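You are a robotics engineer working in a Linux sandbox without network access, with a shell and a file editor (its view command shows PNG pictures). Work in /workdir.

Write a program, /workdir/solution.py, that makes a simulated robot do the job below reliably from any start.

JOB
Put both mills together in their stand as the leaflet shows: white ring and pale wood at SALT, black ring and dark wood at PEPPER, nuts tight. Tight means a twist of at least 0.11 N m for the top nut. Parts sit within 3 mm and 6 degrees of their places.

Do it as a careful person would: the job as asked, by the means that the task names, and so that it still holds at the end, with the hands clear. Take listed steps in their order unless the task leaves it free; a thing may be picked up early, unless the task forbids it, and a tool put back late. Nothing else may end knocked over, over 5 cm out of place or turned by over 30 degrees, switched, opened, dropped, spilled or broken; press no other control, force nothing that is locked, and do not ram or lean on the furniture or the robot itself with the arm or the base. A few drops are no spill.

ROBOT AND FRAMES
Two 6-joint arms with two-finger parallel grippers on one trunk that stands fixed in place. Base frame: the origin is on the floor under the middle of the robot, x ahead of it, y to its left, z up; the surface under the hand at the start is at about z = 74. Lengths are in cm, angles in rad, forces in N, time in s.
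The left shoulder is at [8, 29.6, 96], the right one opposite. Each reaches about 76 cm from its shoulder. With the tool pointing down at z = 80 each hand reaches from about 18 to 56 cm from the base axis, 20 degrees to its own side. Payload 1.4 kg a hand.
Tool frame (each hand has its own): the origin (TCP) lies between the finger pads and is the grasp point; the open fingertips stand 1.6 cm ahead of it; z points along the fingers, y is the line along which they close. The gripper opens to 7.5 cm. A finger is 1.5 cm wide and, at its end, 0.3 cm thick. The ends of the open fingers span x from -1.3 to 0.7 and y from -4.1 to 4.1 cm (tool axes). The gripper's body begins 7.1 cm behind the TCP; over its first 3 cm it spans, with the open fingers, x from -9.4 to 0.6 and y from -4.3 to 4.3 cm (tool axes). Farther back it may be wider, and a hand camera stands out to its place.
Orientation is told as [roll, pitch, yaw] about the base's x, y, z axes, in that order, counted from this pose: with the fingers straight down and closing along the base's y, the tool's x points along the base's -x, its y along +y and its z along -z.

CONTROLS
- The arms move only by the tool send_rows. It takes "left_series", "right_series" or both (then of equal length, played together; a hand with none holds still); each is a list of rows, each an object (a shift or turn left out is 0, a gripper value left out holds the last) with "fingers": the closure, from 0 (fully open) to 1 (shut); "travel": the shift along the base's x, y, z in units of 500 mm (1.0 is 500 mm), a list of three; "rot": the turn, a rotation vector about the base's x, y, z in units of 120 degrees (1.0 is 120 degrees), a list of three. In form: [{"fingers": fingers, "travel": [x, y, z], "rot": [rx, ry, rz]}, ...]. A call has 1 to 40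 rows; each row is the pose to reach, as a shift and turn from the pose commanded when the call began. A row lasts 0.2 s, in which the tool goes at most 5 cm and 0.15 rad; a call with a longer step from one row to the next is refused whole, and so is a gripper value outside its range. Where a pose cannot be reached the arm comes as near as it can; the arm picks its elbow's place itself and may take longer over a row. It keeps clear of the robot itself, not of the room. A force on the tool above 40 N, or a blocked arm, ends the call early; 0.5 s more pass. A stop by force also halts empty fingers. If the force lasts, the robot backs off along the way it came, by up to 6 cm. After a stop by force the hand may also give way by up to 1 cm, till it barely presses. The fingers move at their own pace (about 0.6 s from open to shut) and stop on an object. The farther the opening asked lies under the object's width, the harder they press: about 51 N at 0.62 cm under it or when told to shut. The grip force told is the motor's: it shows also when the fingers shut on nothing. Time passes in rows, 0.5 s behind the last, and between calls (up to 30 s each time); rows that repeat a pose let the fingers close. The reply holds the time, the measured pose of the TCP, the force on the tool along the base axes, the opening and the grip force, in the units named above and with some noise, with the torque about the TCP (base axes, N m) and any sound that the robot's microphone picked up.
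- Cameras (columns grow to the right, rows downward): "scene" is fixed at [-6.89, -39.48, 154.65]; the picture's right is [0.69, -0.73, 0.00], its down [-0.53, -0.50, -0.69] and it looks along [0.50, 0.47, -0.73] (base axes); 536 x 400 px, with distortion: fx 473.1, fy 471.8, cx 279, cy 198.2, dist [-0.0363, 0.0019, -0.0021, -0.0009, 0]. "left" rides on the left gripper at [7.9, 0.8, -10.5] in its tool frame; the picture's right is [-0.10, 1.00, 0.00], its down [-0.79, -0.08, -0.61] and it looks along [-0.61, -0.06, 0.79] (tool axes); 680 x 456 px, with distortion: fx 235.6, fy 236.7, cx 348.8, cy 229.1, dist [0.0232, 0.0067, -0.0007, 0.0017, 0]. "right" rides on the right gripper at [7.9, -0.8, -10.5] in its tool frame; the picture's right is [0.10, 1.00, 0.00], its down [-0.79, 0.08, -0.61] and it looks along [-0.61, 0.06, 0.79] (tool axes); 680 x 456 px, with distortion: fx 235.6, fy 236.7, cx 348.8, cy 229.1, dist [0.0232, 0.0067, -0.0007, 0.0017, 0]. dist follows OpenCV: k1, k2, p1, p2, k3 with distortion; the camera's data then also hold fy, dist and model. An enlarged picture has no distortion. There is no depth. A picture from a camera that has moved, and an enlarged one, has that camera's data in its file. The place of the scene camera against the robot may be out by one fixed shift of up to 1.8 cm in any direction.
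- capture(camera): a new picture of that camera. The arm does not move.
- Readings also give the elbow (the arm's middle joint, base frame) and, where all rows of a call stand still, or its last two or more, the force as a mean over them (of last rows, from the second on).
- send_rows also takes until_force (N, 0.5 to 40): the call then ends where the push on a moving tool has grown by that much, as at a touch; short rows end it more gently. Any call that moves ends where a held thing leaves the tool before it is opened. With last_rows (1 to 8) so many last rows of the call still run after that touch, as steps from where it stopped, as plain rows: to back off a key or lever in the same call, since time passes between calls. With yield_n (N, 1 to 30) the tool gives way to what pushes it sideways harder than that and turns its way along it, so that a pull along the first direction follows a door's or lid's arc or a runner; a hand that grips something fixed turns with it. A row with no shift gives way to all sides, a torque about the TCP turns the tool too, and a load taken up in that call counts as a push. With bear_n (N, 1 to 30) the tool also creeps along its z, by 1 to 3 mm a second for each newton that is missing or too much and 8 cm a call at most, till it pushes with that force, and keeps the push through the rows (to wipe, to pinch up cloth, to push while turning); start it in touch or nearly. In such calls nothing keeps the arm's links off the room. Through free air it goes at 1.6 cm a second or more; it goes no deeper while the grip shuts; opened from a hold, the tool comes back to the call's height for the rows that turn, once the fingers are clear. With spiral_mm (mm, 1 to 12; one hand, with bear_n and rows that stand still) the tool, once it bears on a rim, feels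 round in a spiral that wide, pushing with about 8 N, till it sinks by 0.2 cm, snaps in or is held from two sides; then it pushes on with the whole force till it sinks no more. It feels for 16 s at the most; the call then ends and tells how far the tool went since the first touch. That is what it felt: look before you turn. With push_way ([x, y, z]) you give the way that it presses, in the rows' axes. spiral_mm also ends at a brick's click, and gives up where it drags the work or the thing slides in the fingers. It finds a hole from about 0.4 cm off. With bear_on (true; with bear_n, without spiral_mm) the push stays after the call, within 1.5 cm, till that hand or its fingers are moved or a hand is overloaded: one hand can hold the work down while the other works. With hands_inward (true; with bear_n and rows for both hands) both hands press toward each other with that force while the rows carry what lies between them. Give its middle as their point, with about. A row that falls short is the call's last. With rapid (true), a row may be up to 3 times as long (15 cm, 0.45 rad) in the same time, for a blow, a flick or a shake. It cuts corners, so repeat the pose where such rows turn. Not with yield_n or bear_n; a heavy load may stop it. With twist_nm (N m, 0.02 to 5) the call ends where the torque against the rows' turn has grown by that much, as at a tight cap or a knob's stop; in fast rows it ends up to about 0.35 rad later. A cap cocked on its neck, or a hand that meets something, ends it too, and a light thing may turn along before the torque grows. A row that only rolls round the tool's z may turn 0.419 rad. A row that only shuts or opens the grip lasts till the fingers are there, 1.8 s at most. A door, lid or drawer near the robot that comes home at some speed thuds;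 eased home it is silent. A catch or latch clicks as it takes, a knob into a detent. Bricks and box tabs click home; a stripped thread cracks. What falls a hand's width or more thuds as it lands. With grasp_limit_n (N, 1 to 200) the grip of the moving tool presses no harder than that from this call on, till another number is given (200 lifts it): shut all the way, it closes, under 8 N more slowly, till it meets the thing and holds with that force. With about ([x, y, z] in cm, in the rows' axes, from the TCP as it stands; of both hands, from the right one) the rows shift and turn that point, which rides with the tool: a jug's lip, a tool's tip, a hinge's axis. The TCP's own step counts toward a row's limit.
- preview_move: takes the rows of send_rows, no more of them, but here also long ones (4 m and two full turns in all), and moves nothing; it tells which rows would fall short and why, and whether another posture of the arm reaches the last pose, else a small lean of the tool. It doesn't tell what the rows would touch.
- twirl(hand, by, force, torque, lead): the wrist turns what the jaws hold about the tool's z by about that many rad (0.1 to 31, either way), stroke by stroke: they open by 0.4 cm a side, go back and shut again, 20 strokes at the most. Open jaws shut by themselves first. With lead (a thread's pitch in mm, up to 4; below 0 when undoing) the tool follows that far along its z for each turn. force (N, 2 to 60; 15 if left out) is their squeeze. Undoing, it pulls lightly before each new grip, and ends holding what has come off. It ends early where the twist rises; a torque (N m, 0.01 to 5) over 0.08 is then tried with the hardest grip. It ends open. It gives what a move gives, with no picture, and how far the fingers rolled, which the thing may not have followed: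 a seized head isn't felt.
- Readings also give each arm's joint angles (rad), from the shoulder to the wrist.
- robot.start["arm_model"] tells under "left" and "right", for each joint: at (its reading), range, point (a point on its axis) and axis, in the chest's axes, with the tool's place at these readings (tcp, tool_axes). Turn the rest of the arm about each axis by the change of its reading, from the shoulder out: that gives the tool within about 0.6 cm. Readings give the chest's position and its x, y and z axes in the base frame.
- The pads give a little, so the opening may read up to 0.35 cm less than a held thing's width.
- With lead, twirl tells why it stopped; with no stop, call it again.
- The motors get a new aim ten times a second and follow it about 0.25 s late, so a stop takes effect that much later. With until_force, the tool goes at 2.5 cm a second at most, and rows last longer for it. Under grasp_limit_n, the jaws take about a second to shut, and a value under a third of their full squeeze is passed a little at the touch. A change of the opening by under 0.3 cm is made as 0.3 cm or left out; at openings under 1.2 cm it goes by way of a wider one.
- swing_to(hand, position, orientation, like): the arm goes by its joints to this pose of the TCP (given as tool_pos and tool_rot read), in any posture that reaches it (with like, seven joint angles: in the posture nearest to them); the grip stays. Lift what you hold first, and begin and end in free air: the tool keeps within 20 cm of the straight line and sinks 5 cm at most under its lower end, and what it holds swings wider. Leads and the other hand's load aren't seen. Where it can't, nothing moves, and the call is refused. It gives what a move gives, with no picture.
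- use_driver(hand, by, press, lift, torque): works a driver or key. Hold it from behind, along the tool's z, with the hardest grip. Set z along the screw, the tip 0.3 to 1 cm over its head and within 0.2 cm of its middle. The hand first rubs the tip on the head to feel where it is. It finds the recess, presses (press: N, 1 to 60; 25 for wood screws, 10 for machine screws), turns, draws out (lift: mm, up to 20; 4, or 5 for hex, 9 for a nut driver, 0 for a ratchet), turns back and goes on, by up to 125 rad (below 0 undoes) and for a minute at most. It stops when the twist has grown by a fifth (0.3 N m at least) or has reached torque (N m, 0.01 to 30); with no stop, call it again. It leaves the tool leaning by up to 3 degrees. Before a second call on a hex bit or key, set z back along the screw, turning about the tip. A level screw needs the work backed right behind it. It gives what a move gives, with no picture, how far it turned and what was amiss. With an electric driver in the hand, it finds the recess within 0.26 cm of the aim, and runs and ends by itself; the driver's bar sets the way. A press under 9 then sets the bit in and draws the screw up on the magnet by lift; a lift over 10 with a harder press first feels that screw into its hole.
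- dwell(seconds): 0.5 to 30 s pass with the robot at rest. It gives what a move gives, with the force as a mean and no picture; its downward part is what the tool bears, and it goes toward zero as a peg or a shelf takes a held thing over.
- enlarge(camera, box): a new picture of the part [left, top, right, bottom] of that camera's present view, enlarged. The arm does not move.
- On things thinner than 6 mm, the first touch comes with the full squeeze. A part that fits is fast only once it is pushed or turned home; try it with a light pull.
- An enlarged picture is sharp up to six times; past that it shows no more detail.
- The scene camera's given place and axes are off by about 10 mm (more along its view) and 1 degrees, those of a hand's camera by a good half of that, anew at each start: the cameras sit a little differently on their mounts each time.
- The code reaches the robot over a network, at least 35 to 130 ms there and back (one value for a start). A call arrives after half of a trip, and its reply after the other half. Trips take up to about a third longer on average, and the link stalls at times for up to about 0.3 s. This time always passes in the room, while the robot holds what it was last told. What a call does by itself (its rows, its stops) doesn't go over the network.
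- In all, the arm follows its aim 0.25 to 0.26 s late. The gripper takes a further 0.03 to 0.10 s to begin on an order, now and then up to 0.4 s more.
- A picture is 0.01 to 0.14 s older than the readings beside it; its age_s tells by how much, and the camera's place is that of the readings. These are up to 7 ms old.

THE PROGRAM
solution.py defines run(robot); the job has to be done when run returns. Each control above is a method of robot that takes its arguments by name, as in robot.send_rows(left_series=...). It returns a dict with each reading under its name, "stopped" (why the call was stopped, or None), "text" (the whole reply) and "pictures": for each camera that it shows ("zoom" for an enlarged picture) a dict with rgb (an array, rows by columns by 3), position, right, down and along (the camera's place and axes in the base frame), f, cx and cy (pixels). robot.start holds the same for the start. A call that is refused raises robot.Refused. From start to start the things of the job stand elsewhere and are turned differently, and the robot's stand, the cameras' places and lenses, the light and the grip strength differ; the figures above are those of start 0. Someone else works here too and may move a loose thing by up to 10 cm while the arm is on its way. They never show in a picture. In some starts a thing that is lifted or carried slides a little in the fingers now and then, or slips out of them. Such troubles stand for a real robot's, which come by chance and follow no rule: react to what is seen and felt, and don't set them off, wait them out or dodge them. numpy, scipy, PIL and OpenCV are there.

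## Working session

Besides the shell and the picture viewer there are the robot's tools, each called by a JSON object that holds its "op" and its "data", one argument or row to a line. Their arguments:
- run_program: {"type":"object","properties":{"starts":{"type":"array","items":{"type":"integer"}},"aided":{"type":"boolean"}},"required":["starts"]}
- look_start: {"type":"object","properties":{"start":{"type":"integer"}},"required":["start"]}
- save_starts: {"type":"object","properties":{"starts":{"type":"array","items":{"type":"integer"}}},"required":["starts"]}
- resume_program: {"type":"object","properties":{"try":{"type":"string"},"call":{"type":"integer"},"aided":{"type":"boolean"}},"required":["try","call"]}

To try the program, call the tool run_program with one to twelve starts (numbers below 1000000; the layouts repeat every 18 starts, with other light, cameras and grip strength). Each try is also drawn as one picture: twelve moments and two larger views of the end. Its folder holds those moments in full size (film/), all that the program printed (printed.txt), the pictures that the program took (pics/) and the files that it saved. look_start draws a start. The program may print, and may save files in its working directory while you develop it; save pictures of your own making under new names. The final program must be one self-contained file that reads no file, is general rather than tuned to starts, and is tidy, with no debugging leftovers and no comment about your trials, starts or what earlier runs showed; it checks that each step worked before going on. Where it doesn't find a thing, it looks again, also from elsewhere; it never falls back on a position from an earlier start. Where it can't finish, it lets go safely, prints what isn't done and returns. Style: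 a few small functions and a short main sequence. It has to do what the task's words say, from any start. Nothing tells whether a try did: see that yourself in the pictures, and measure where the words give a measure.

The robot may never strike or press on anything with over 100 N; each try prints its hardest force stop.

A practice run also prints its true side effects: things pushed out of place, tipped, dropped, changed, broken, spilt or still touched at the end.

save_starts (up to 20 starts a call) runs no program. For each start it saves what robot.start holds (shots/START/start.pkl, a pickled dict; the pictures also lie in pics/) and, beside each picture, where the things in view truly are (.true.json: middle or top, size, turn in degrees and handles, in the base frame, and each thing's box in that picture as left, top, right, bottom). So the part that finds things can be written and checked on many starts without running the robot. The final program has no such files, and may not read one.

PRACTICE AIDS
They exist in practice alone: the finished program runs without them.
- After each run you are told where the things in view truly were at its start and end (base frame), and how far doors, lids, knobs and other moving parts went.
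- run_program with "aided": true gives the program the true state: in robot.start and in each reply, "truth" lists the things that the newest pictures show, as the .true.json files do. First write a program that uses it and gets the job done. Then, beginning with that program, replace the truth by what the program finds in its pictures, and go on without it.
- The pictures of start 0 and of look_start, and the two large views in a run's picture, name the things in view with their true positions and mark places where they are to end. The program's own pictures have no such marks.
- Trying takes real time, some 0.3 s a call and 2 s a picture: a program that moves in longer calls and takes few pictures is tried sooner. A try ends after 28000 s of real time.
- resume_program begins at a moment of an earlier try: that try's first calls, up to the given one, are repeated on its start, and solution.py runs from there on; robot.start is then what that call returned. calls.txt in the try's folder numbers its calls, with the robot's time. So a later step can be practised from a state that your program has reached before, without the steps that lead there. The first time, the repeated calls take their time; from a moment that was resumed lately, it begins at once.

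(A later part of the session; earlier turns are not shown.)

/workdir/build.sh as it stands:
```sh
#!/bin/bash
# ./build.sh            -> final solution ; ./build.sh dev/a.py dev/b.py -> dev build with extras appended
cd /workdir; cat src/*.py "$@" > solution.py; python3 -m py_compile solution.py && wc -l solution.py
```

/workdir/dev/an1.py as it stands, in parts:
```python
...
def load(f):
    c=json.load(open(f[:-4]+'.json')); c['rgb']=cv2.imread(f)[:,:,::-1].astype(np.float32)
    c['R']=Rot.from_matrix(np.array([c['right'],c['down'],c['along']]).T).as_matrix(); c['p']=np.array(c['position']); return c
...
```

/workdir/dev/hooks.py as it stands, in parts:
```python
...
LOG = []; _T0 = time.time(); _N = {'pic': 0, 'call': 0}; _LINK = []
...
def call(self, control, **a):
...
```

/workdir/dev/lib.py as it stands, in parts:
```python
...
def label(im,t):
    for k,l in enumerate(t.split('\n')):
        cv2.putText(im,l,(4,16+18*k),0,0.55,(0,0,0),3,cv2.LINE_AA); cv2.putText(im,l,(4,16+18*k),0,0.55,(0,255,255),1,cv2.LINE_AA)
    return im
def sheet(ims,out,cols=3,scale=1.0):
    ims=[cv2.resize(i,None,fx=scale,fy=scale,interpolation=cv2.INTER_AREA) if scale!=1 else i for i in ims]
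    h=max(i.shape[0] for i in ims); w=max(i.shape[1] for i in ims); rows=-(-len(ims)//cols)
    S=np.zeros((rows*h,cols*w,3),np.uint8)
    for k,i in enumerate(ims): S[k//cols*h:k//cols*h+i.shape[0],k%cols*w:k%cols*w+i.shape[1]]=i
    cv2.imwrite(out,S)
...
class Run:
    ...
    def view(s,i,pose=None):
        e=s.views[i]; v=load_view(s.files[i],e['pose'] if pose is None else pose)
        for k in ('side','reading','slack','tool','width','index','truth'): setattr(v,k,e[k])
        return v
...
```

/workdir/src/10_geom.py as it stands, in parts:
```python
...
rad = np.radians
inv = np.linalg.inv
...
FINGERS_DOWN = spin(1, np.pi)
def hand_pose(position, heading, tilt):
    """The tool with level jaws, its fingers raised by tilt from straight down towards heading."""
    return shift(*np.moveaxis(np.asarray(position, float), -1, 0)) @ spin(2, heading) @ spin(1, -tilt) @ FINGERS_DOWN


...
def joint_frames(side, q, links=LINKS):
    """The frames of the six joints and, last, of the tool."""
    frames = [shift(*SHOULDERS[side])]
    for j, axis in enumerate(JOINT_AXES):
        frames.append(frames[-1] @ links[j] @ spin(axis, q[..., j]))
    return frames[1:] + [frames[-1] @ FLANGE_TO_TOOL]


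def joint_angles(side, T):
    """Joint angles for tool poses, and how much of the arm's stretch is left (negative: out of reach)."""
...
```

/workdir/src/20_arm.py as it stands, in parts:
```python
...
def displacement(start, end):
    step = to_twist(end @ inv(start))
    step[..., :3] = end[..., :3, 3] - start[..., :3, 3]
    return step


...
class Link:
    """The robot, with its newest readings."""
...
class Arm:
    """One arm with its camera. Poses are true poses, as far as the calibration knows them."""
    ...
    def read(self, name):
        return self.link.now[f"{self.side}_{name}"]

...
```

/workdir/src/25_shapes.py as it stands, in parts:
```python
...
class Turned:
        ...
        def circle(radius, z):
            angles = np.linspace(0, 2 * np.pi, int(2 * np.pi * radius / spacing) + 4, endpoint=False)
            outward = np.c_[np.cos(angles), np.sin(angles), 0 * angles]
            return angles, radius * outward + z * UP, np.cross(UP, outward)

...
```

```bash
cd /workdir && cat > dev/plot.py <<'E'
import cv2,numpy as np
COL=[(0,0,220),(0,150,0),(220,0,0),(0,140,255),(180,0,180),(120,120,0),(0,0,0),(128,128,128)]
def panel(series,title='',w=440,h=220,xr=None,yr=None,line=True):
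    im=np.full((h,w,3),255,np.uint8); X=np.concatenate([np.asarray(s[0],float) for s in series]); Y=np.concatenate([np.asarray(s[1],float) for s in series])
    x0,x1=xr or (X.min(),X.max()); y0,y1=yr or (Y.min(),Y.max()); x1+=1e-9;y1+=1e-9
    P=lambda x,y:np.c_[30+(np.asarray(x)-x0)/(x1-x0)*(w-40),h-14-(np.asarray(y)-y0)/(y1-y0)*(h-34)].astype(np.int32)
    if y0<0<y1: cv2.polylines(im,[P([x0,x1],[0,0])],False,(200,200,200))
    if x0<0<x1: cv2.polylines(im,[P([0,0],[y0,y1])],False,(200,200,200))
    for k,s in enumerate(series):
        p=P(s[0],s[1]); c=COL[k%8]
        if line: cv2.polylines(im,[p],False,c,1,cv2.LINE_AA)
        for q in p: cv2.circle(im,tuple(map(int,q)),2,c,-1)
    for t,o in ((title,(40,12)),('%.3g'%y1,(0,24)),('%.3g'%y0,(0,h-16)),('%.3g'%x0,(28,h-2)),('%.3g'%x1,(w-40,h-2))): cv2.putText(im,t,o,0,0.38,(0,0,0),1,cv2.LINE_AA)
    return im
E
cat > dev/an8.py <<'E'
exec(open('/workdir/dev/lib.py').read()); exec(open('/workdir/dev/plot.py').read())
ims=[]
for j in range(6):
  for pi,side in (('0','left'),('1','left'),('1','right')):
    S=[]
    for st in (0,2,5):
        R=[e for e in pickle.load(open(f'runs/011_start{st}/log.pkl','rb')) if e['kind']=='rec' and e['tag']==pi+' ramp']
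        qc=np.array([joint_angles(side,e['cmd'][side])[0] for e in R]); qm=np.array([joint_angles(side,e['read'][side])[0] for e in R])
        S.append(((qm[:,j]-qc[-1,j])*1000,(qc-qm)[:,j]*1000))
    ims.append(panel(S,f'J{j+1} posture {pi} {side}',h=170,yr=(-22,22)))
sheet(ims,'tmp/a.png',3)
E
python3 dev/an8.py
```

```text
(no output)
```

View /workdir/tmp/a.png

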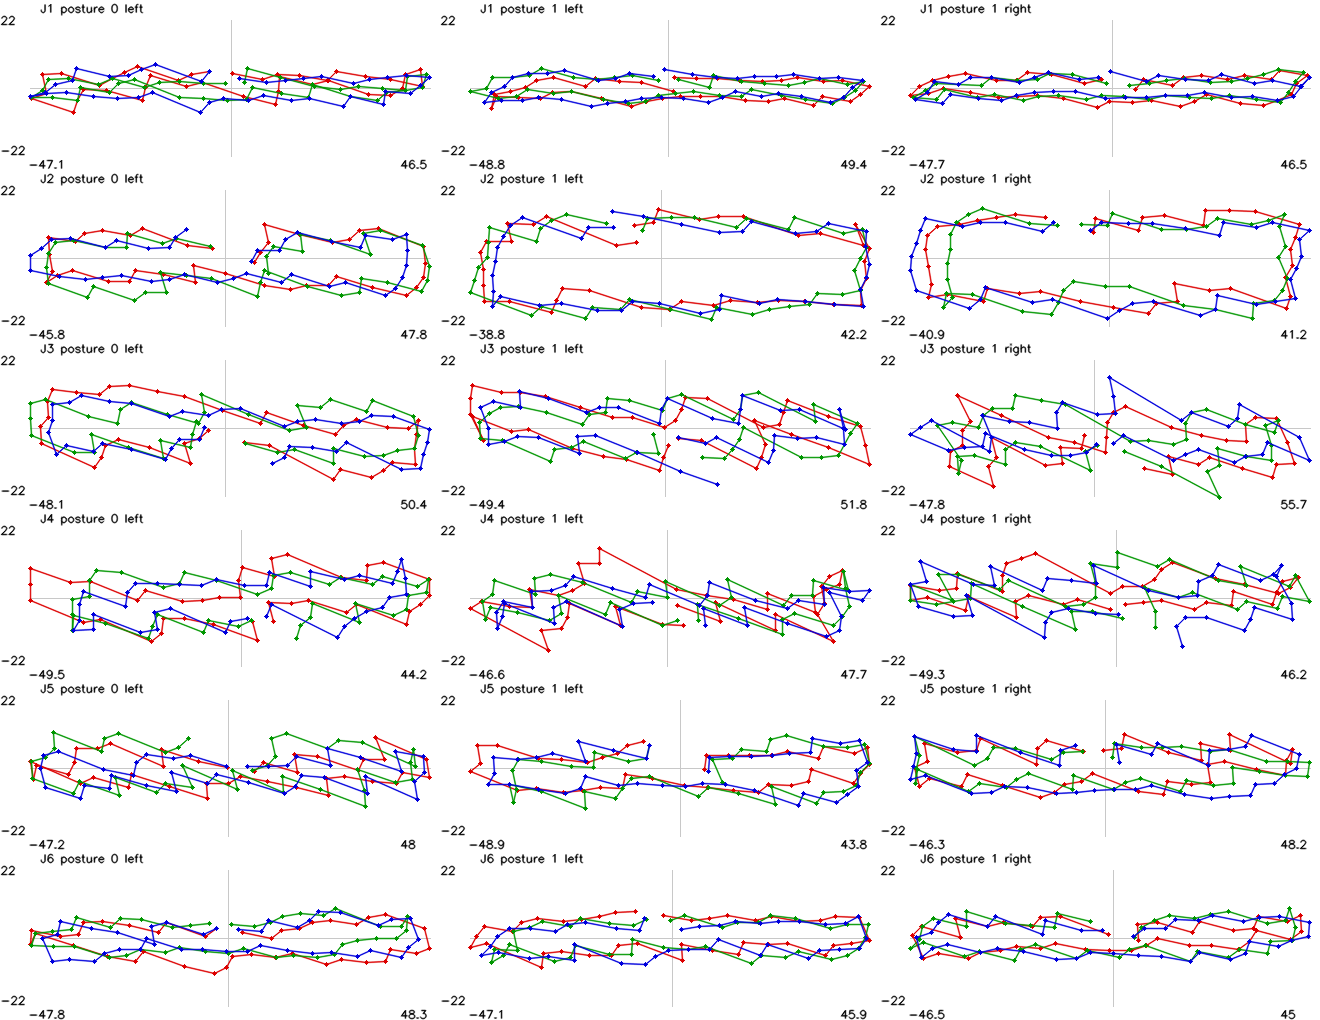

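```bash
cd /workdir && cat > dev/an8.py <<'E'
exec(open('/workdir/dev/lib.py').read()); exec(open('/workdir/dev/plot.py').read())
ims=[]; D={}
for pi in '01':
  A=[];B=[]
  for side in ('left','right'):
    for st in (0,2,5):
        R=[e for e in pickle.load(open(f'runs/011_start{st}/log.pkl','rb')) if e['kind']=='rec' and e['tag']==pi+' ramp']
        C=np.array([e['cmd'][side] for e in R]); M=np.array([e['read'][side] for e in R])
        qc=joint_angles(side,C)[0]; qm=joint_angles(side,M)[0]
        d=displacement(M,C)*[10,10,10,1000,1000,1000]; D[pi,side,st]=d
        seg=slice(15,30); A.append((qc-qm)[seg]*1000-(qc-qm)[seg].mean(0)*1000); B.append(d[seg]-d[seg].mean(0))
  for nm,Z in (('joint',A),('cart',B)):
    X=np.concatenate(Z); print(pi,nm,'sd',X.std(0)); print(np.corrcoef(X.T)); 
    print('lag1',np.concatenate([z[1:]*z[:-1] for z in Z]).mean(0)/X.var(0),'lag2',np.concatenate([z[2:]*z[:-2] for z in Z]).mean(0)/X.var(0))
for j in range(6):
  for pi,side in (('0','left'),('1','left'),('1','right')):
    ims.append(panel([(np.arange(40),D[pi,side,st][:,j]) for st in (0,2,5)],f'{["x mm","y","z","rx mrad","ry","rz"][j]} posture {pi} {side}',h=170))
sheet(ims,'tmp/a.png',3)
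E
python3 dev/an8.py
```

```text
0 joint sd [2.34 2.19 3.33 2.89 2.68 2.  ]
[[ 1.    0.18 -0.08 -0.04 -0.66 -0.51]
 [ 0.18  1.   -0.78  0.54  0.13  0.08]
 [-0.08 -0.78  1.   -0.76 -0.1  -0.14]
 [-0.04  0.54 -0.76  1.    0.05  0.07]
 [-0.66  0.13 -0.1   0.05  1.    0.45]
 [-0.51  0.08 -0.14  0.07  0.45  1.  ]]
lag1 [ 0.43  0.27  0.55  0.41 -0.05  0.4 ] lag2 [ 0.07 -0.01  0.23  0.15  0.07  0.06]
0 cart sd [0.55 0.58 0.59 2.12 2.23 2.  ]
[[ 1.    0.3   0.45  0.04 -0.41  0.39]
 [ 0.3   1.   -0.03  0.03  0.04  0.49]
 [ 0.45 -0.03  1.   -0.06 -0.34  0.08]
 [ 0.04  0.03 -0.06  1.    0.08  0.03]
 [-0.41  0.04 -0.34  0.08  1.    0.02]
 [ 0.39  0.49  0.08  0.03  0.02  1.  ]]
lag1 [ 0.14  0.37  0.5  -0.13  0.    0.24] lag2 [ 0.01  0.1   0.35  0.13 -0.21  0.17]
1 joint sd [1.25 2.54 4.01 4.16 2.21 1.99]
[[ 1.    0.14 -0.01 -0.03 -0.62 -0.31]
 [ 0.14  1.   -0.83  0.52 -0.12  0.04]
 [-0.01 -0.83  1.   -0.58  0.06 -0.03]
 [-0.03  0.52 -0.58  1.   -0.15  0.09]
 [-0.62 -0.12  0.06 -0.15  1.    0.34]
 [-0.31  0.04 -0.03  0.09  0.34  1.  ]]
lag1 [0.32 0.25 0.34 0.41 0.05 0.03] lag2 [-0.02 -0.05 -0.09  0.2  -0.09  0.01]
1 cart sd [0.8  0.54 0.85 1.67 3.82 1.96]
[[ 1.    0.11  0.55  0.1  -0.7   0.05]
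 [ 0.11  1.   -0.08  0.11 -0.1   0.22]
 [ 0.55 -0.08  1.    0.13 -0.78 -0.03]
 [ 0.1   0.11  0.13  1.   -0.23 -0.03]
 [-0.7  -0.1  -0.78 -0.23  1.   -0.01]
 [ 0.05  0.22 -0.03 -0.03 -0.01  1.  ]]
lag1 [ 0.19  0.46  0.07  0.18  0.15 -0.15] lag2 [-0.06  0.15  0.02 -0.02  0.17 -0.05]
```

View /workdir/tmp/a.png

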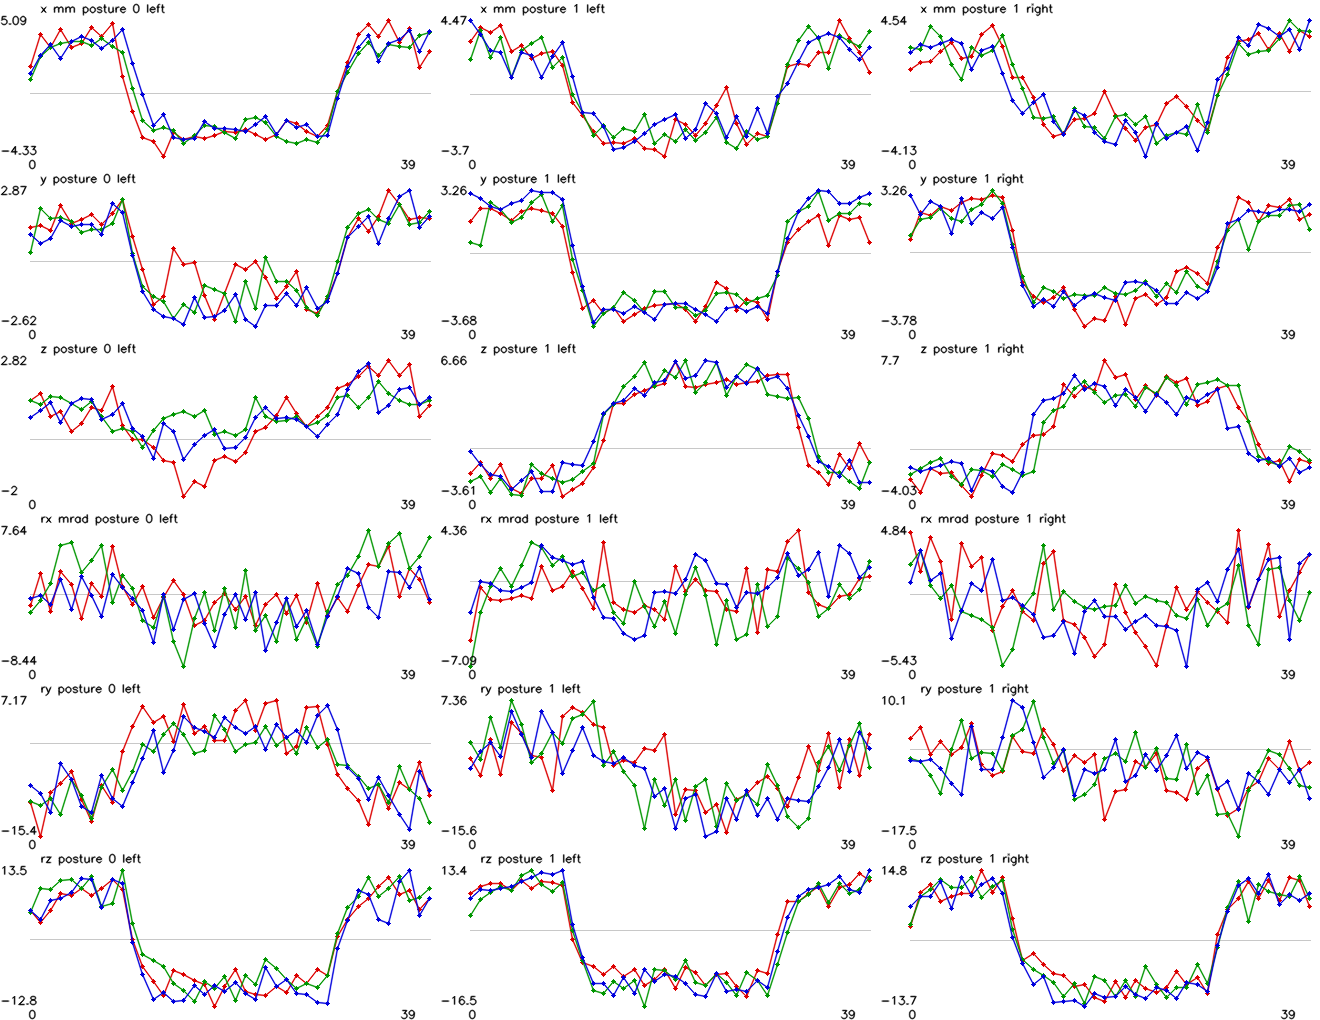

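```bash
cd /workdir && cat > dev/e9.py <<'E'
@guarded
def run(robot):
    link = Link(robot); _LINK.append(link); arms = [Arm(link, s) for s in ('left', 'right')]
    rng = np.random.default_rng(0); cmd = {}
    Q = lambda a: joint_angles(a.side, a.reading)[0]
    def to(qs, tag, n=1, hold=0, want=None):
        series = {}; before = {a.side: Q(a) for a in arms}; c0 = {a.side: joint_angles(a.side, cmd[a.side])[0] for a in arms}
        for a in arms:
            q0 = c0[a.side]
            P = joint_frames(a.side, q0 + np.r_[np.linspace(0, 1, n + 1)[1:], np.ones(hold)][:, None] * (qs[a.side] - q0))[-1]
            series[a.side + '_series'] = [dict(travel=(s[:3] / 50).tolist(), rot=(s[3:] / rad(120)).tolist()) for s in displacement(cmd[a.side], P)]
            cmd[a.side] = P[-1]
        link.call('send_rows', **series)
        for a in arms: LOG.append(dict(kind='rec', tag=tag, side=a.side, c0=c0[a.side], c=qs[a.side], q0=before[a.side], q=Q(a), want=want and want[a.side], F=a.read('ft_force')))
    for pi, (reach, z, tilt) in enumerate(((34, 95, 30), (46, 95, 40), (58, 95, 45))):
        for a in arms:
            s = 1 if a.side == 'left' else -1
            T = hand_pose([6 + reach, 30 * s, z], -0.3 * s, rad(tilt)); cmd[a.side] = T
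            link.call('swing_to', hand=a.side, position=T[:3, 3].tolist(), orientation=Rotation.from_matrix((T @ inv(FINGERS_DOWN))[:3, :3]).as_euler('xyz').tolist())
        home = {a.side: Q(a) for a in arms}
        D = np.array([3.3, 8 + (reach - 32) * 0.25, 6.5, 5, 5, 5]) / 1000
        def step(delta, tag, **k):
            want = {a.side: Q(a) + delta(a) for a in arms}
            to({a.side: want[a.side] + D * np.sign(delta(a)) for a in arms}, f'{pi} {tag}', want=want, **k)
        for k in range(8): step(lambda a: np.zeros(6), 'still')
        for name, mask, hold in (('all', [1] * 6, 0), ('allh', [1] * 6, 3), ('j1', [1, 0, 0, 0, 0, 0], 0), ('j2', [0, 1, 0, 0, 0, 0], 0), ('j3', [0, 0, 1, 0, 0, 0], 0),
                                 ('j4', [0, 0, 0, 1, 0, 0], 0), ('j5', [0, 0, 0, 0, 1, 0], 0), ('j123', [1, 1, 1, 0, 0, 0], 0)):
            for k in range(12):
                d = rng.normal(0, 0.006, 6); now = {a.side: (home[a.side] + d - Q(a)) * mask for a in arms}
                step(lambda a: now[a.side], name, hold=hold)
E
./build.sh dev/hooks.py dev/e9.py
```

```text
917 solution.py
```

{"op": "run_program", "data": {
  "starts": [1,3],
  "aided": true
}}

```text
start 1: the program ran to its end; ended at 278 s after 318 calls; force stops 0; side effects: none; picture: runs/012_start1/film.png
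truly, at the start (base frame, cm): mill stand middle [50.3, 6.1, 75.0], turned 1.0 degrees; mill spindle middle [71.5, 25.0, 81.6], turned -87.0 degrees; grinding ring middle [50.2, -9.9, 74.8], turned 173.0 degrees; mill barrel middle [65.1, 45.5, 78.9], turned -19.0 degrees; mill head middle [45.2, -25.8, 76.2], turned 160.0 degrees; mill spindle middle [68.4, 13.3, 81.6], turned -162.0 degrees; grinding ring middle [57.9, 17.2, 74.8], turned 160.0 degrees; mill barrel middle [71.1, -26.7, 78.9], turned 95.0 degrees; mill head middle [48.2, 28.5, 76.2], turned 53.0 degrees; top nut middle [54.7, 36.4, 74.9], turned 122.0 degrees; top nut middle [60.9, -8.1, 74.9], turned 140.0 degrees
truly, at the end (base frame, cm): mill stand middle [50.3, 6.1, 75.0], turned 1.0 degrees; mill spindle middle [71.5, 25.0, 81.6], turned -87.0 degrees; grinding ring middle [50.2, -9.9, 74.8], turned 173.0 degrees; mill barrel middle [65.1, 45.5, 78.9], turned -19.0 degrees; mill head middle [45.2, -25.8, 76.2], turned 160.0 degrees; mill spindle middle [68.4, 13.3, 81.6], turned -162.0 degrees; grinding ring middle [57.9, 17.2, 74.8], turned 160.0 degrees; mill barrel middle [71.1, -26.7, 78.9], turned 95.0 degrees; mill head middle [48.2, 28.5, 76.2], turned 53.0 degrees; top nut middle [54.7, 36.4, 74.9], turned 122.0 degrees; top nut middle [60.9, -8.1, 74.9], turned 140.0 degrees; mills leaflet middle [86.5, 3.6, 87.3], turned -89.0 degrees

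start 3: the program ran to its end; ended at 282 s after 318 calls; force stops 0; side effects: none; picture: runs/012_start3/film.png
truly, at the start (base frame, cm): mill stand middle [55.3, 17.3, 75.0], turned -11.0 degrees; mill spindle middle [34.2, 48.5, 81.6], turned 54.0 degrees; grinding ring middle [34.3, 3.6, 74.8], turned 55.0 degrees; mill barrel middle [70.5, 31.6, 78.9], turned -90.0 degrees; mill head middle [51.2, -10.6, 76.2], turned -175.0 degrees; mill spindle middle [39.4, 12.3, 81.6], turned 154.0 degrees; grinding ring middle [37.0, 21.1, 74.8], turned 67.0 degrees; mill barrel middle [49.9, 3.6, 78.9], turned 162.0 degrees; mill head middle [39.0, 30.3, 76.2], turned 89.0 degrees; top nut middle [53.8, 29.9, 74.9], turned 126.0 degrees; top nut middle [62.2, -14.9, 74.9], turned -83.0 degrees
truly, at the end (base frame, cm): mill stand middle [55.3, 17.3, 75.0], turned -11.0 degrees; mill spindle middle [34.2, 48.5, 81.6], turned 54.0 degrees; grinding ring middle [34.3, 3.6, 74.8], turned 55.0 degrees; mill barrel middle [70.5, 31.6, 78.9], turned -90.0 degrees; mill head middle [51.2, -10.6, 76.2], turned -175.0 degrees; mill spindle middle [39.4, 12.3, 81.6], turned 154.0 degrees; grinding ring middle [37.0, 21.1, 74.8], turned 67.0 degrees; mill barrel middle [49.9, 3.6, 78.9], turned 162.0 degrees; mill head middle [39.0, 30.3, 76.2], turned 89.0 degrees; top nut middle [53.8, 29.9, 74.9], turned 126.0 degrees; top nut middle [62.2, -14.9, 74.9], turned -83.0 degrees; mills leaflet middle [88.0, 18.5, 87.3], turned -100.0 degrees
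```

```bash
cd /workdir && cat > dev/an9.py <<'E'
exec(open('/workdir/dev/lib.py').read())
np.set_printoptions(precision=1)
R=[dict(e,st=st) for st in (1,3) for e in pickle.load(open(f'runs/012_start{st}/log.pkl','rb')) if e['kind']=='rec']
for tag in dict.fromkeys(e['tag'] for e in R):
    E=[e for e in R if e['tag']==tag]; g=lambda k:np.array([e[k] for e in E])
    err=(g('q')-g('want'))*1000; s=np.sign(np.round(g('want')-g('q0'),9))
    d=np.array([displacement(joint_frames(e['side'],e['want'])[-1],joint_frames(e['side'],e['q'])[-1])[:3] for e in E])*10
    print(tag.ljust(8),'mean',err.mean(0),'over',(err*s).mean(0),'sd',(err-s*(err*s).mean(0)).std(0),'| mm rms',np.round(np.sqrt((d**2).mean(0))*100).astype(int))
E
python3 dev/an9.py
```

```text
0 still  mean [ 0.1  0.1 -0.   0.   0.  -0. ] over [0. 0. 0. 0. 0. 0.] sd [0.3 0.4 0.4 0.4 0.5 0.6] | mm rms [ 3 12  8]
0 all    mean [-0.2  0.6  0.8  0.6  0.6  0.8] over [ 0.4 -0.2 -0.4 -0.7  1.4  1.8] sd [2.2 2.8 3.6 3.  2.5 2.2] | mm rms [ 97  71 119]
0 allh   mean [-0.   0.8  1.6  0.   0.3 -0.3] over [-0.  -1.1 -1.2 -0.7  1.3  1.3] sd [2.2 2.9 4.2 3.2 2.6 2.8] | mm rms [116  68 137]
0 j1     mean [-0.9  0.  -0.1  0.1  0.1  0.2] over [0. 0. 0. 0. 0. 0.] sd [1.7 0.9 0.9 0.9 0.9 1.5] | mm rms [20 63 18]
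0 j2     mean [ 0.2  1.6  0.3 -0.   0.1  0. ] over [ 0.  -2.4  0.   0.   0.   0. ] sd [1.2 3.5 1.2 1.4 1.4 1. ] | mm rms [ 26  34 131]
0 j3     mean [-0.   0.1  0.5  0.2  0.   0. ] over [ 0.   0.  -0.4  0.   0.   0. ] sd [1.3 0.9 2.9 2.  1.2 0.9] | mm rms [78 37 90]
0 j4     mean [-0.1  0.  -0.1  0.6 -0.  -0.1] over [ 0.  0.  0. -1.  0.  0.] sd [1.2 1.  1.1 3.1 1.5 1.2] | mm rms [66 31 27]
0 j5     mean [-0.2 -0.   0.1 -0.   0.3  0.2] over [ 0.   0.   0.   0.  -0.7  0. ] sd [1.4 0.7 1.1 1.5 2.8 1.5] | mm rms [16 54 15]
0 j123   mean [-0.3  1.   0.9 -0.1  0.2  0.4] over [-0.1 -0.8 -0.2  0.   0.   0. ] sd [2.2 2.2 2.8 1.8 1.6 1.5] | mm rms [ 69  69 107]
1 still  mean [ 0.  -0.  -0.   0.1 -0.1  0. ] over [0. 0. 0. 0. 0. 0.] sd [0.7 0.6 0.7 0.7 0.6 0.6] | mm rms [ 6 27 11]
1 all    mean [-0.7  2.4  0.7  0.5  0.7  0.4] over [-0.1 -1.   0.3 -1.2  1.   1.1] sd [1.9 3.3 3.7 3.4 2.7 2.4] | mm rms [ 84  86 202]
1 allh   mean [ 0.3  1.2  1.4 -0.4 -0.9  0.3] over [ 0.5 -1.4  0.5  0.7  1.1  1.1] sd [2.  3.3 3.9 3.7 2.9 2.3] | mm rms [ 90  85 166]
1 j1     mean [ 0.3  0.   0.1 -0.   0.1 -0. ] over [0.1 0.  0.  0.  0.  0. ] sd [1.7 1.  1.6 1.5 1.2 1.1] | mm rms [18 77 22]
1 j2     mean [-0.2  1.   0.2 -0.3 -0.   0.1] over [ 0.  -0.8  0.   0.   0.   0. ] sd [1.1 2.7 1.7 2.5 1.1 0.7] | mm rms [ 47  46 126]
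1 j3     mean [-0.1  0.1 -0.2  0.6 -0.1 -0. ] over [ 0.   0.  -0.8  0.   0.   0. ] sd [1.1 1.4 3.2 2.1 1.2 0.9] | mm rms [ 84  40 128]
1 j4     mean [-0.1 -0.   0.2  0.8  0.1  0.1] over [ 0.   0.   0.  -0.8  0.   0. ] sd [0.9 0.6 1.4 3.4 1.2 0.9] | mm rms [75 32 53]
1 j5     mean [-0.   0.1 -0.1 -0.1  0.5  0.2] over [0. 0. 0. 0. 1. 0.] sd [1.1 0.9 1.4 1.8 2.8 1.1] | mm rms [24 48 20]
1 j123   mean [-0.1  1.1  2.2 -0.7 -0.3 -0. ] over [-0.  -1.2 -0.7  0.   0.   0. ] sd [2.3 3.1 3.7 3.4 1.7 1.2] | mm rms [ 99  91 190]
2 still  mean [-0.1 -0.1 -0.4  0.3  0.2  0.1] over [0. 0. 0. 0. 0. 0.] sd [0.5 0.8 2.3 2.1 1.  0.5] | mm rms [15 29 55]
2 all    mean [ 0.3  1.4  0.   0.9 -0.3 -0.4] over [-0.5 -1.  -0.1 -0.3  1.1  0.7] sd [1.8 3.4 6.  5.3 2.5 2.3] | mm rms [ 87 104 217]
2 allh   mean [ 0.5 -0.5  4.7 -2.3 -0.7 -0.2] over [ 0.1 -2.  -0.8  2.6  0.6  1.4] sd [2.  2.7 6.1 5.4 2.7 2.3] | mm rms [121 108 272]
2 j1     mean [-0.4 -0.1  0.2 -0.1 -0.2 -0. ] over [0.1 0.  0.  0.  0.  0. ] sd [1.8 1.2 2.8 2.1 1.3 1. ] | mm rms [ 27 104  62]
2 j2     mean [-0.3  3.1  0.1  0.5  0.1 -0. ] over [ 0. -4.  0.  0.  0.  0.] sd [1.2 4.1 4.2 3.9 1.3 0.8] | mm rms [ 60  65 308]
2 j3     mean [ 0.1  0.1  0.9 -0.2  0.1  0. ] over [ 0.   0.  -0.3  0.   0.   0. ] sd [0.8 1.3 5.7 3.2 1.  0.7] | mm rms [ 94  45 209]
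2 j4     mean [-0.1  0.  -0.7  1.8 -0.  -0. ] over [ 0.   0.   0.  -0.7  0.   0. ] sd [1.1 1.2 4.2 4.  1.4 0.9] | mm rms [ 75  56 132]
2 j5     mean [ 0.2  0.  -0.4  0.4 -0.4  0.1] over [ 0.   0.   0.   0.  -0.3  0. ] sd [1.2 1.3 3.4 3.5 2.7 0.9] | mm rms [31 70 58]
2 j123   mean [-0.2  2.1 -0.8  1.2 -0.2  0.2] over [-0.  -1.7 -1.8  0.   0.   0. ] sd [1.7 3.9 5.8 5.2 1.6 1.2] | mm rms [ 95  97 234]
```

```bash
cd /workdir && cat > dev/an9.py <<'E'
exec(open('/workdir/dev/lib.py').read()); exec(open('/workdir/dev/plot.py').read())
np.set_printoptions(precision=1)
R=[dict(e,st=st) for st in (1,3) for e in pickle.load(open(f'runs/012_start{st}/log.pkl','rb')) if e['kind']=='rec']
ims=[]
for j,tags in ((0,('j1','j123','all','allh')),(1,('j2','j123','all','allh')),(2,('j3','j123','all','allh')),(4,('j5','all','allh'))):
  for pi in '012':
    S=[]
    for t in tags:
        E=[e for e in R if e['tag']==f'{pi} {t}']; g=lambda k:np.array([e[k] for e in E])[:,j]*1000
        S.append((g('c')-g('q0'),g('q')-g('q0')))
    ims.append(panel(S,f'J{j+1} posture {pi}: moved vs cmd-q0',h=240,line=False,xr=(-32,32),yr=(-24,24)))
sheet(ims,'tmp/a.png',3)
for st in (1,3):
  for side in ('left','right'):
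    E=[e for e in R if e['tag']=='1 j1' and e['st']==st and e['side']==side]
    print(np.array([[e['c'][0]-e['c0'][0],e['want'][0]-e['q0'][0],e['q'][0]-e['want'][0]] for e in E]).T*1000)
E
python3 dev/an9.py
```

```text
[[ 11.3 -18.   13.1 -11.4  10.1   6.4   0.6  -9.   -5.5   9.  -11.8  13.5]
 [  4.9  -9.8   2.4  -8.5   1.1   3.3   2.7  -2.7  -3.9   0.9  -8.4   7.4]
 [ -1.6   4.1   3.7   2.4   3.1  -2.1   0.2  -1.6   1.5   3.2  -0.5  -2.1]]
[[ 11.3 -18.   13.1 -11.4  10.1   6.4   0.6  -9.   -5.5   9.  -11.8  13.5]
 [  6.2 -10.1   3.7  -6.4   2.2   5.1   0.3  -2.5  -3.8   1.   -6.8   4.6]
 [ -1.3   2.8   1.6   1.4   1.3   0.4   0.   -1.7   1.4   1.7   2.2  -0. ]]
[[ 11.3 -18.   13.1 -11.4  10.1   6.4  -6.    4.2 -12.1   9.  -11.8  13.5]
 [  5.3 -11.1   4.9  -5.    3.6   6.1  -0.4   0.9  -6.6   3.6  -4.2   6.6]
 [ -0.3   1.6   0.2  -0.    0.3   1.   -3.3   1.   -1.2  -1.    0.2  -0.6]]
[[ 11.3 -18.   13.1 -11.4  10.1   6.4   0.6  -9.   -5.5   9.  -11.8  13.5]
 [  7.  -13.6   4.7  -5.1   4.1   6.    1.3  -2.7  -3.3   3.9  -5.6   8.2]
 [  2.2   1.8   0.3  -0.5   0.4  -0.6   0.3  -2.2  -1.4   0.4  -1.3  -2.2]]
```

View /workdir/tmp/a.png

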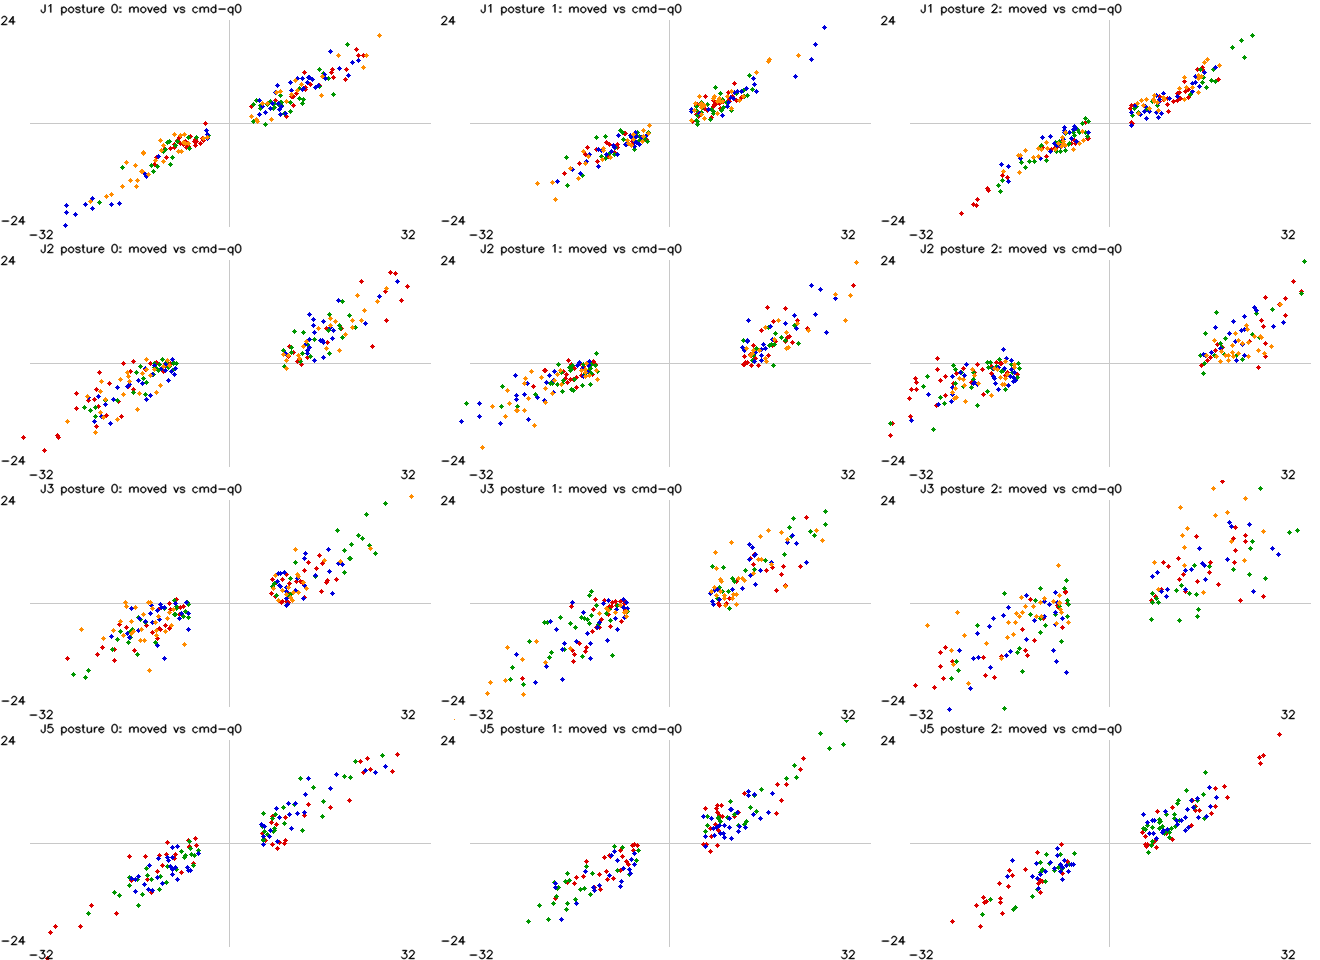

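```bash
cd /workdir && python3 - <<'E'
s=open('dev/e9.py').read()
a=s.index("        for k in range(8): step(")
s=s[:a]+'''        sg = np.array([1, 1, -1, -1, 1, 1]); c = None
        for size in (0.0003, 0.001, 0.003):
            step(lambda a: sg * 0.01, 'prime')
            c = {a.side: joint_angles(a.side, cmd[a.side])[0] for a in arms}
            for k in range(30):
                c = {h: q + sg * size for h, q in c.items()}; to(c, f'{pi} tiny{size}')
            sg = -sg
'''
s=s.replace("((34, 95, 30), (46, 95, 40), (58, 95, 45))","((46, 97, 40),)")
open('dev/e10.py','w').write(s)
E
./build.sh dev/hooks.py dev/e10.py
```

```text
918 solution.py
```

{"op": "run_program", "data": {
  "starts": [1],
  "aided": true
}}

```text
start 1: the program ran to its end; ended at 76 s after 95 calls; force stops 0; side effects: none; picture: runs/013_start1/film.png
truly, at the start (base frame, cm): mill stand middle [50.3, 6.1, 75.0], turned 1.0 degrees; mill spindle middle [71.5, 25.0, 81.6], turned -87.0 degrees; grinding ring middle [50.2, -9.9, 74.8], turned 173.0 degrees; mill barrel middle [65.1, 45.5, 78.9], turned -19.0 degrees; mill head middle [45.2, -25.8, 76.2], turned 160.0 degrees; mill spindle middle [68.4, 13.3, 81.6], turned -162.0 degrees; grinding ring middle [57.9, 17.2, 74.8], turned 160.0 degrees; mill barrel middle [71.1, -26.7, 78.9], turned 95.0 degrees; mill head middle [48.2, 28.5, 76.2], turned 53.0 degrees; top nut middle [54.7, 36.4, 74.9], turned 122.0 degrees; top nut middle [60.9, -8.1, 74.9], turned 140.0 degrees
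truly, at the end (base frame, cm): mill stand middle [50.3, 6.1, 75.0], turned 1.0 degrees; mill spindle middle [71.5, 25.0, 81.6], turned -87.0 degrees; grinding ring middle [50.2, -9.9, 74.8], turned 173.0 degrees; mill barrel middle [65.1, 45.5, 78.9], turned -19.0 degrees; mill head middle [45.2, -25.8, 76.2], turned 160.0 degrees; mill spindle middle [68.4, 13.3, 81.6], turned -162.0 degrees; grinding ring middle [57.9, 17.2, 74.8], turned 160.0 degrees; mill barrel middle [71.1, -26.7, 78.9], turned 95.0 degrees; mill head middle [48.2, 28.5, 76.2], turned 53.0 degrees; top nut middle [54.7, 36.4, 74.9], turned 122.0 degrees; top nut middle [60.9, -8.1, 74.9], turned 140.0 degrees; mills leaflet middle [86.5, 3.6, 87.3], turned -89.0 degrees
```

```bash
cd /workdir && cat > dev/an9.py <<'E'
exec(open('/workdir/dev/lib.py').read()); exec(open('/workdir/dev/plot.py').read())
R=[e for e in pickle.load(open(f'runs/013_start1/log.pkl','rb')) if e['kind']=='rec']
ims=[]
for side in ('left','right'):
  for t in ('0.0003','0.001','0.003'):
    E=[e for e in R if e['tag']==f'0 tiny{t}' and e['side']==side]; g=lambda k:np.array([e[k] for e in E])*1000
    ims.append(panel([(np.arange(30),(g('q')-g('q')[0])[:,j]) for j in range(6)],f'{side} {t} joints',h=240))
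  for t in ('0.0003','0.001','0.003'):
    E=[e for e in R if e['tag']==f'0 tiny{t}' and e['side']==side]
    d=np.array([displacement(joint_frames(e['side'],e['c'])[-1],joint_frames(e['side'],e['q'])[-1])[:3] for e in E])*10
    ims.append(panel([(np.arange(30),d[:,j]-d[:,j].mean()) for j in range(3)],f'{side} {t} xyz err mm',h=240))
sheet(ims,'tmp/a.png',3)
E
python3 dev/an9.py
```

```text
(no output)
```

View /workdir/tmp/a.png

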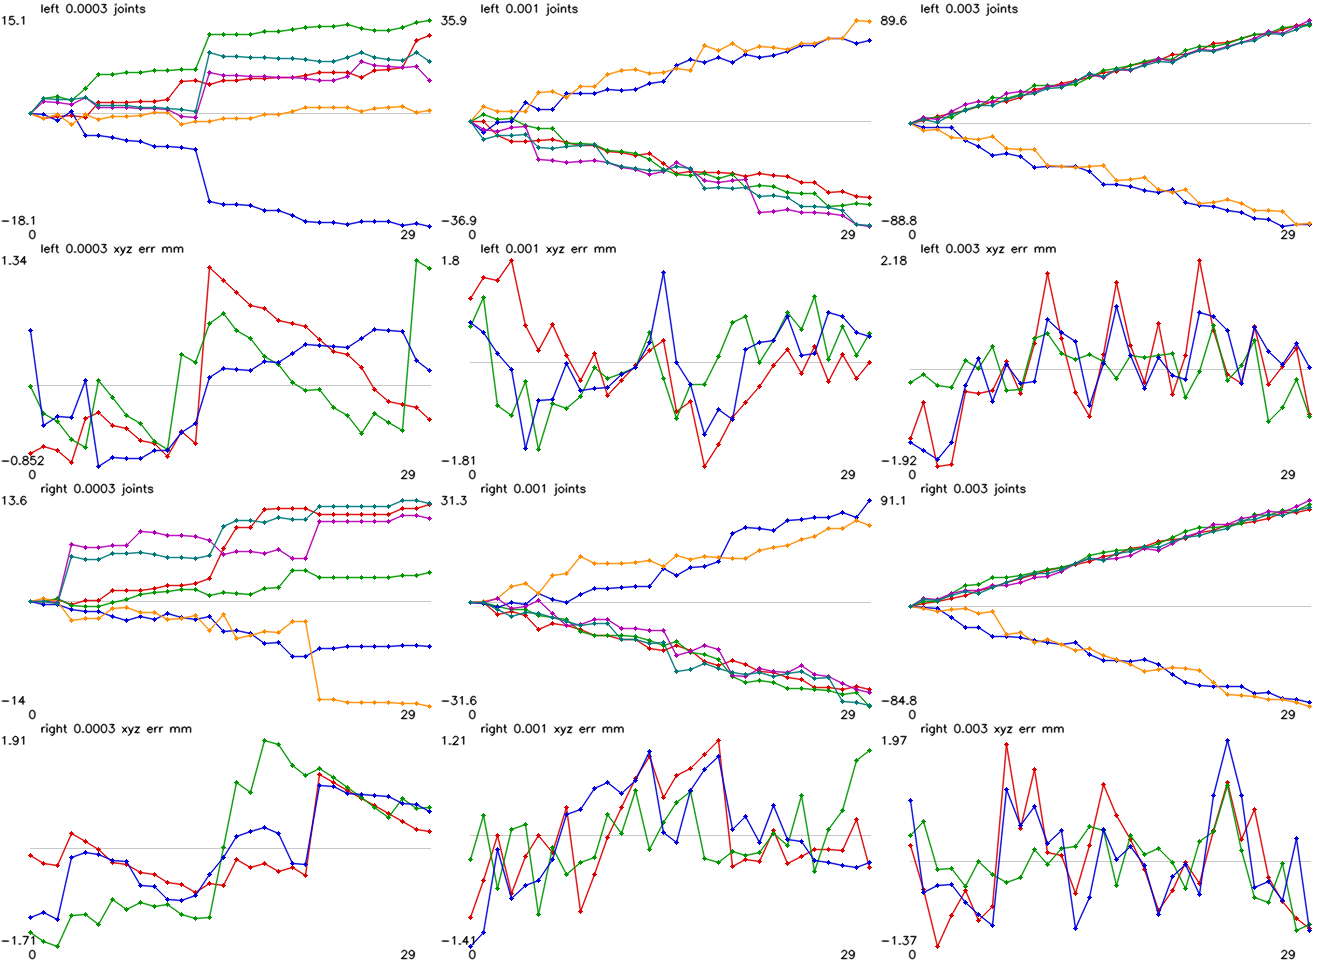

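```bash
cd /workdir
cat > dev/t_v.py <<'E'
exec(open('/workdir/dev/lib.py').read())
for st in (0,2,5,8):
    r=Run(f'010_start{st}'); print(st,[(i,e['part'][:2],e['tag']) for i,e in r.views.items() if 'tag' in e and 'part' in e])
r=Run('010_start5'); ims=[]
for i,e in r.views.items():
    if e.get('tag') in ('at','foot','seated_obs') :
        ims.append(label(r.view(i).rgb.astype(np.uint8)[:,:,::-1].copy(),f"{i} {e['part']} {e['tag']}"))
sheet(ims[:12],'tmp/a.png',3,0.75)
E
python3 dev/t_v.py
```

```text
0 [(24, 'sp', 'pre'), (25, 'sp', 'foot'), (26, 'sp', 'at'), (27, 'sp', 'lifted'), (28, 'sp', 'hover'), (29, 'sp', 'own'), (30, 'sp', 'obs'), (31, 'sp', 'obs_in'), (32, 'sp', 'obs_in'), (33, 'sp', 'obs_in'), (34, 'sp', 'obs_in'), (35, 'sp', 'obs_in'), (36, 'sp', 'seated'), (37, 'sp', 'seated_obs'), (38, 'ri', 'pre'), (39, 'ri', 'at'), (40, 'ri', 'lifted'), (41, 'ri', 'hover'), (42, 'ri', 'own'), (43, 'ri', 'obs'), (44, 'ri', 'obs_in'), (45, 'ri', 'seated'), (46, 'ri', 'seated_obs'), (47, 'ba', 'pre'), (48, 'ba', 'at'), (49, 'ba', 'lifted'), (50, 'ba', 'hover'), (51, 'ba', 'own'), (52, 'ba', 'obs'), (53, 'ba', 'obs_in'), (54, 'ba', 'seated'), (55, 'ba', 'seated_obs'), (56, 'he', 'pre'), (57, 'he', 'at'), (58, 'he', 'lifted'), (59, 'he', 'hover'), (60, 'he', 'own'), (61, 'he', 'obs'), (62, 'he', 'obs_in'), (63, 'he', 'obs_in'), (64, 'he', 'obs_in'), (65, 'he', 'obs_in'), (66, 'he', 'obs_in'), (67, 'he', 'seated'), (68, 'he', 'seated_obs'), (69, 'nu', 'pre'), (70, 'nu', 'at'), (71, 'nu', 'lifted'), (72, 'nu', 'hover'), (73, 'nu', 'own'), (74, 'nu', 'obs'), (75, 'nu', 'obs_in'), (76, 'nu', 'screw'), (77, 'nu', 'screw_own')]
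2 [(24, 'sp', 'pre'), (25, 'sp', 'foot'), (26, 'sp', 'at'), (27, 'sp', 'lifted'), (28, 'sp', 'hover'), (29, 'sp', 'own'), (30, 'sp', 'obs'), (31, 'sp', 'obs_in'), (32, 'sp', 'obs_in'), (33, 'sp', 'obs_in'), (34, 'sp', 'obs_in'), (35, 'sp', 'obs_in'), (36, 'sp', 'seated'), (37, 'sp', 'seated_obs'), (38, 'ri', 'pre'), (39, 'ri', 'at'), (40, 'ri', 'lifted'), (41, 'ri', 'hover'), (42, 'ri', 'own'), (43, 'ri', 'obs'), (44, 'ri', 'obs_in'), (45, 'ri', 'seated'), (46, 'ri', 'seated_obs'), (47, 'ba', 'pre'), (48, 'ba', 'at'), (49, 'ba', 'lifted'), (50, 'ba', 'hover'), (51, 'ba', 'own'), (52, 'ba', 'obs'), (53, 'ba', 'obs_in'), (54, 'ba', 'seated'), (55, 'ba', 'seated_obs'), (56, 'he', 'pre'), (57, 'he', 'at'), (58, 'he', 'lifted'), (59, 'he', 'hover'), (60, 'he', 'own'), (61, 'he', 'obs'), (62, 'he', 'obs_in'), (63, 'he', 'obs_in'), (64, 'he', 'obs_in'), (65, 'he', 'seated'), (66, 'he', 'seated_obs'), (67, 'nu', 'pre'), (68, 'nu', 'at'), (69, 'nu', 'lifted'), (70, 'nu', 'hover'), (71, 'nu', 'own'), (72, 'nu', 'obs'), (73, 'nu', 'obs_in'), (74, 'nu', 'screw'), (75, 'nu', 'screw_own')]
5 [(24, 'sp', 'pre'), (25, 'sp', 'foot'), (26, 'sp', 'at'), (27, 'sp', 'lifted'), (28, 'sp', 'hover'), (29, 'sp', 'own'), (30, 'sp', 'obs'), (31, 'sp', 'obs_in'), (32, 'sp', 'obs_in'), (33, 'sp', 'obs_in'), (34, 'sp', 'obs_in'), (35, 'sp', 'obs_in'), (36, 'sp', 'seated'), (37, 'sp', 'seated_obs'), (38, 'ri', 'pre'), (39, 'ri', 'at'), (40, 'ri', 'lifted'), (41, 'ri', 'hover'), (42, 'ri', 'own'), (43, 'ri', 'obs'), (44, 'ri', 'obs_in'), (45, 'ri', 'obs_in'), (46, 'ri', 'obs_in'), (47, 'ri', 'obs_in'), (48, 'ri', 'obs_in'), (49, 'ri', 'seated'), (50, 'ri', 'seated_obs'), (51, 'ba', 'pre'), (52, 'ba', 'at'), (53, 'ba', 'lifted'), (54, 'ba', 'hover'), (55, 'ba', 'own'), (56, 'ba', 'obs'), (57, 'ba', 'obs_in'),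 (58, 'ba', 'seated'), (59, 'ba', 'seated_obs'), (60, 'he', 'pre'), (61, 'he', 'at'), (62, 'he', 'lifted'), (63, 'he', 'hover'), (64, 'he', 'own'), (65, 'he', 'obs'), (66, 'he', 'obs_in'), (67, 'he', 'obs_in'), (68, 'he', 'obs_in'), (69, 'he', 'obs_in'), (70, 'he', 'obs_in'), (71, 'he', 'seated'), (72, 'he', 'seated_obs'), (73, 'nu', 'pre'), (74, 'nu', 'at'), (75, 'nu', 'lifted'), (76, 'nu', 'hover'), (77, 'nu', 'own'), (78, 'nu', 'obs'), (79, 'nu', 'obs_in'), (80, 'nu', 'screw'), (81, 'nu', 'screw_own')]
8 [(24, 'sp', 'pre'), (25, 'sp', 'foot'), (26, 'sp', 'at'), (27, 'sp', 'lifted'), (28, 'sp', 'hover'), (29, 'sp', 'own'), (30, 'sp', 'obs'), (31, 'sp', 'obs_in'), (32, 'sp', 'seated'), (33, 'sp', 'seated_obs'), (34, 'ri', 'pre'), (35, 'ri', 'at'), (36, 'ri', 'lifted'), (37, 'ri', 'hover'), (38, 'ri', 'own'), (39, 'ri', 'obs'), (40, 'ri', 'obs_in'), (41, 'ri', 'obs_in'), (42, 'ri', 'obs_in'), (43, 'ri', 'obs_in'), (44, 'ri', 'obs_in'), (45, 'ri', 'seated'), (46, 'ri', 'seated_obs'), (47, 'ba', 'pre'), (48, 'ba', 'at'), (49, 'ba', 'lifted'), (50, 'ba', 'hover'), (51, 'ba', 'own'), (52, 'ba', 'obs'), (53, 'ba', 'obs_in'), (54, 'ba', 'seated'), (55, 'ba', 'seated_obs'), (56, 'he', 'pre'), (57, 'he', 'at'), (58, 'he', 'lifted'), (59, 'he', 'hover'), (60, 'he', 'own'), (61, 'he', 'obs'), (62, 'he', 'obs_in'), (63, 'he', 'obs_in'), (64, 'he', 'obs_in'), (65, 'he', 'obs_in'), (66, 'he', 'seated'), (67, 'he', 'seated_obs'), (68, 'nu', 'pre'), (69, 'nu', 'at'), (70, 'nu', 'lifted'), (71, 'nu', 'hover'), (72, 'nu', 'own'), (73, 'nu', 'obs'), (74, 'nu', 'obs_in'), (75, 'nu', 'screw'), (76, 'nu', 'screw_own')]
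```

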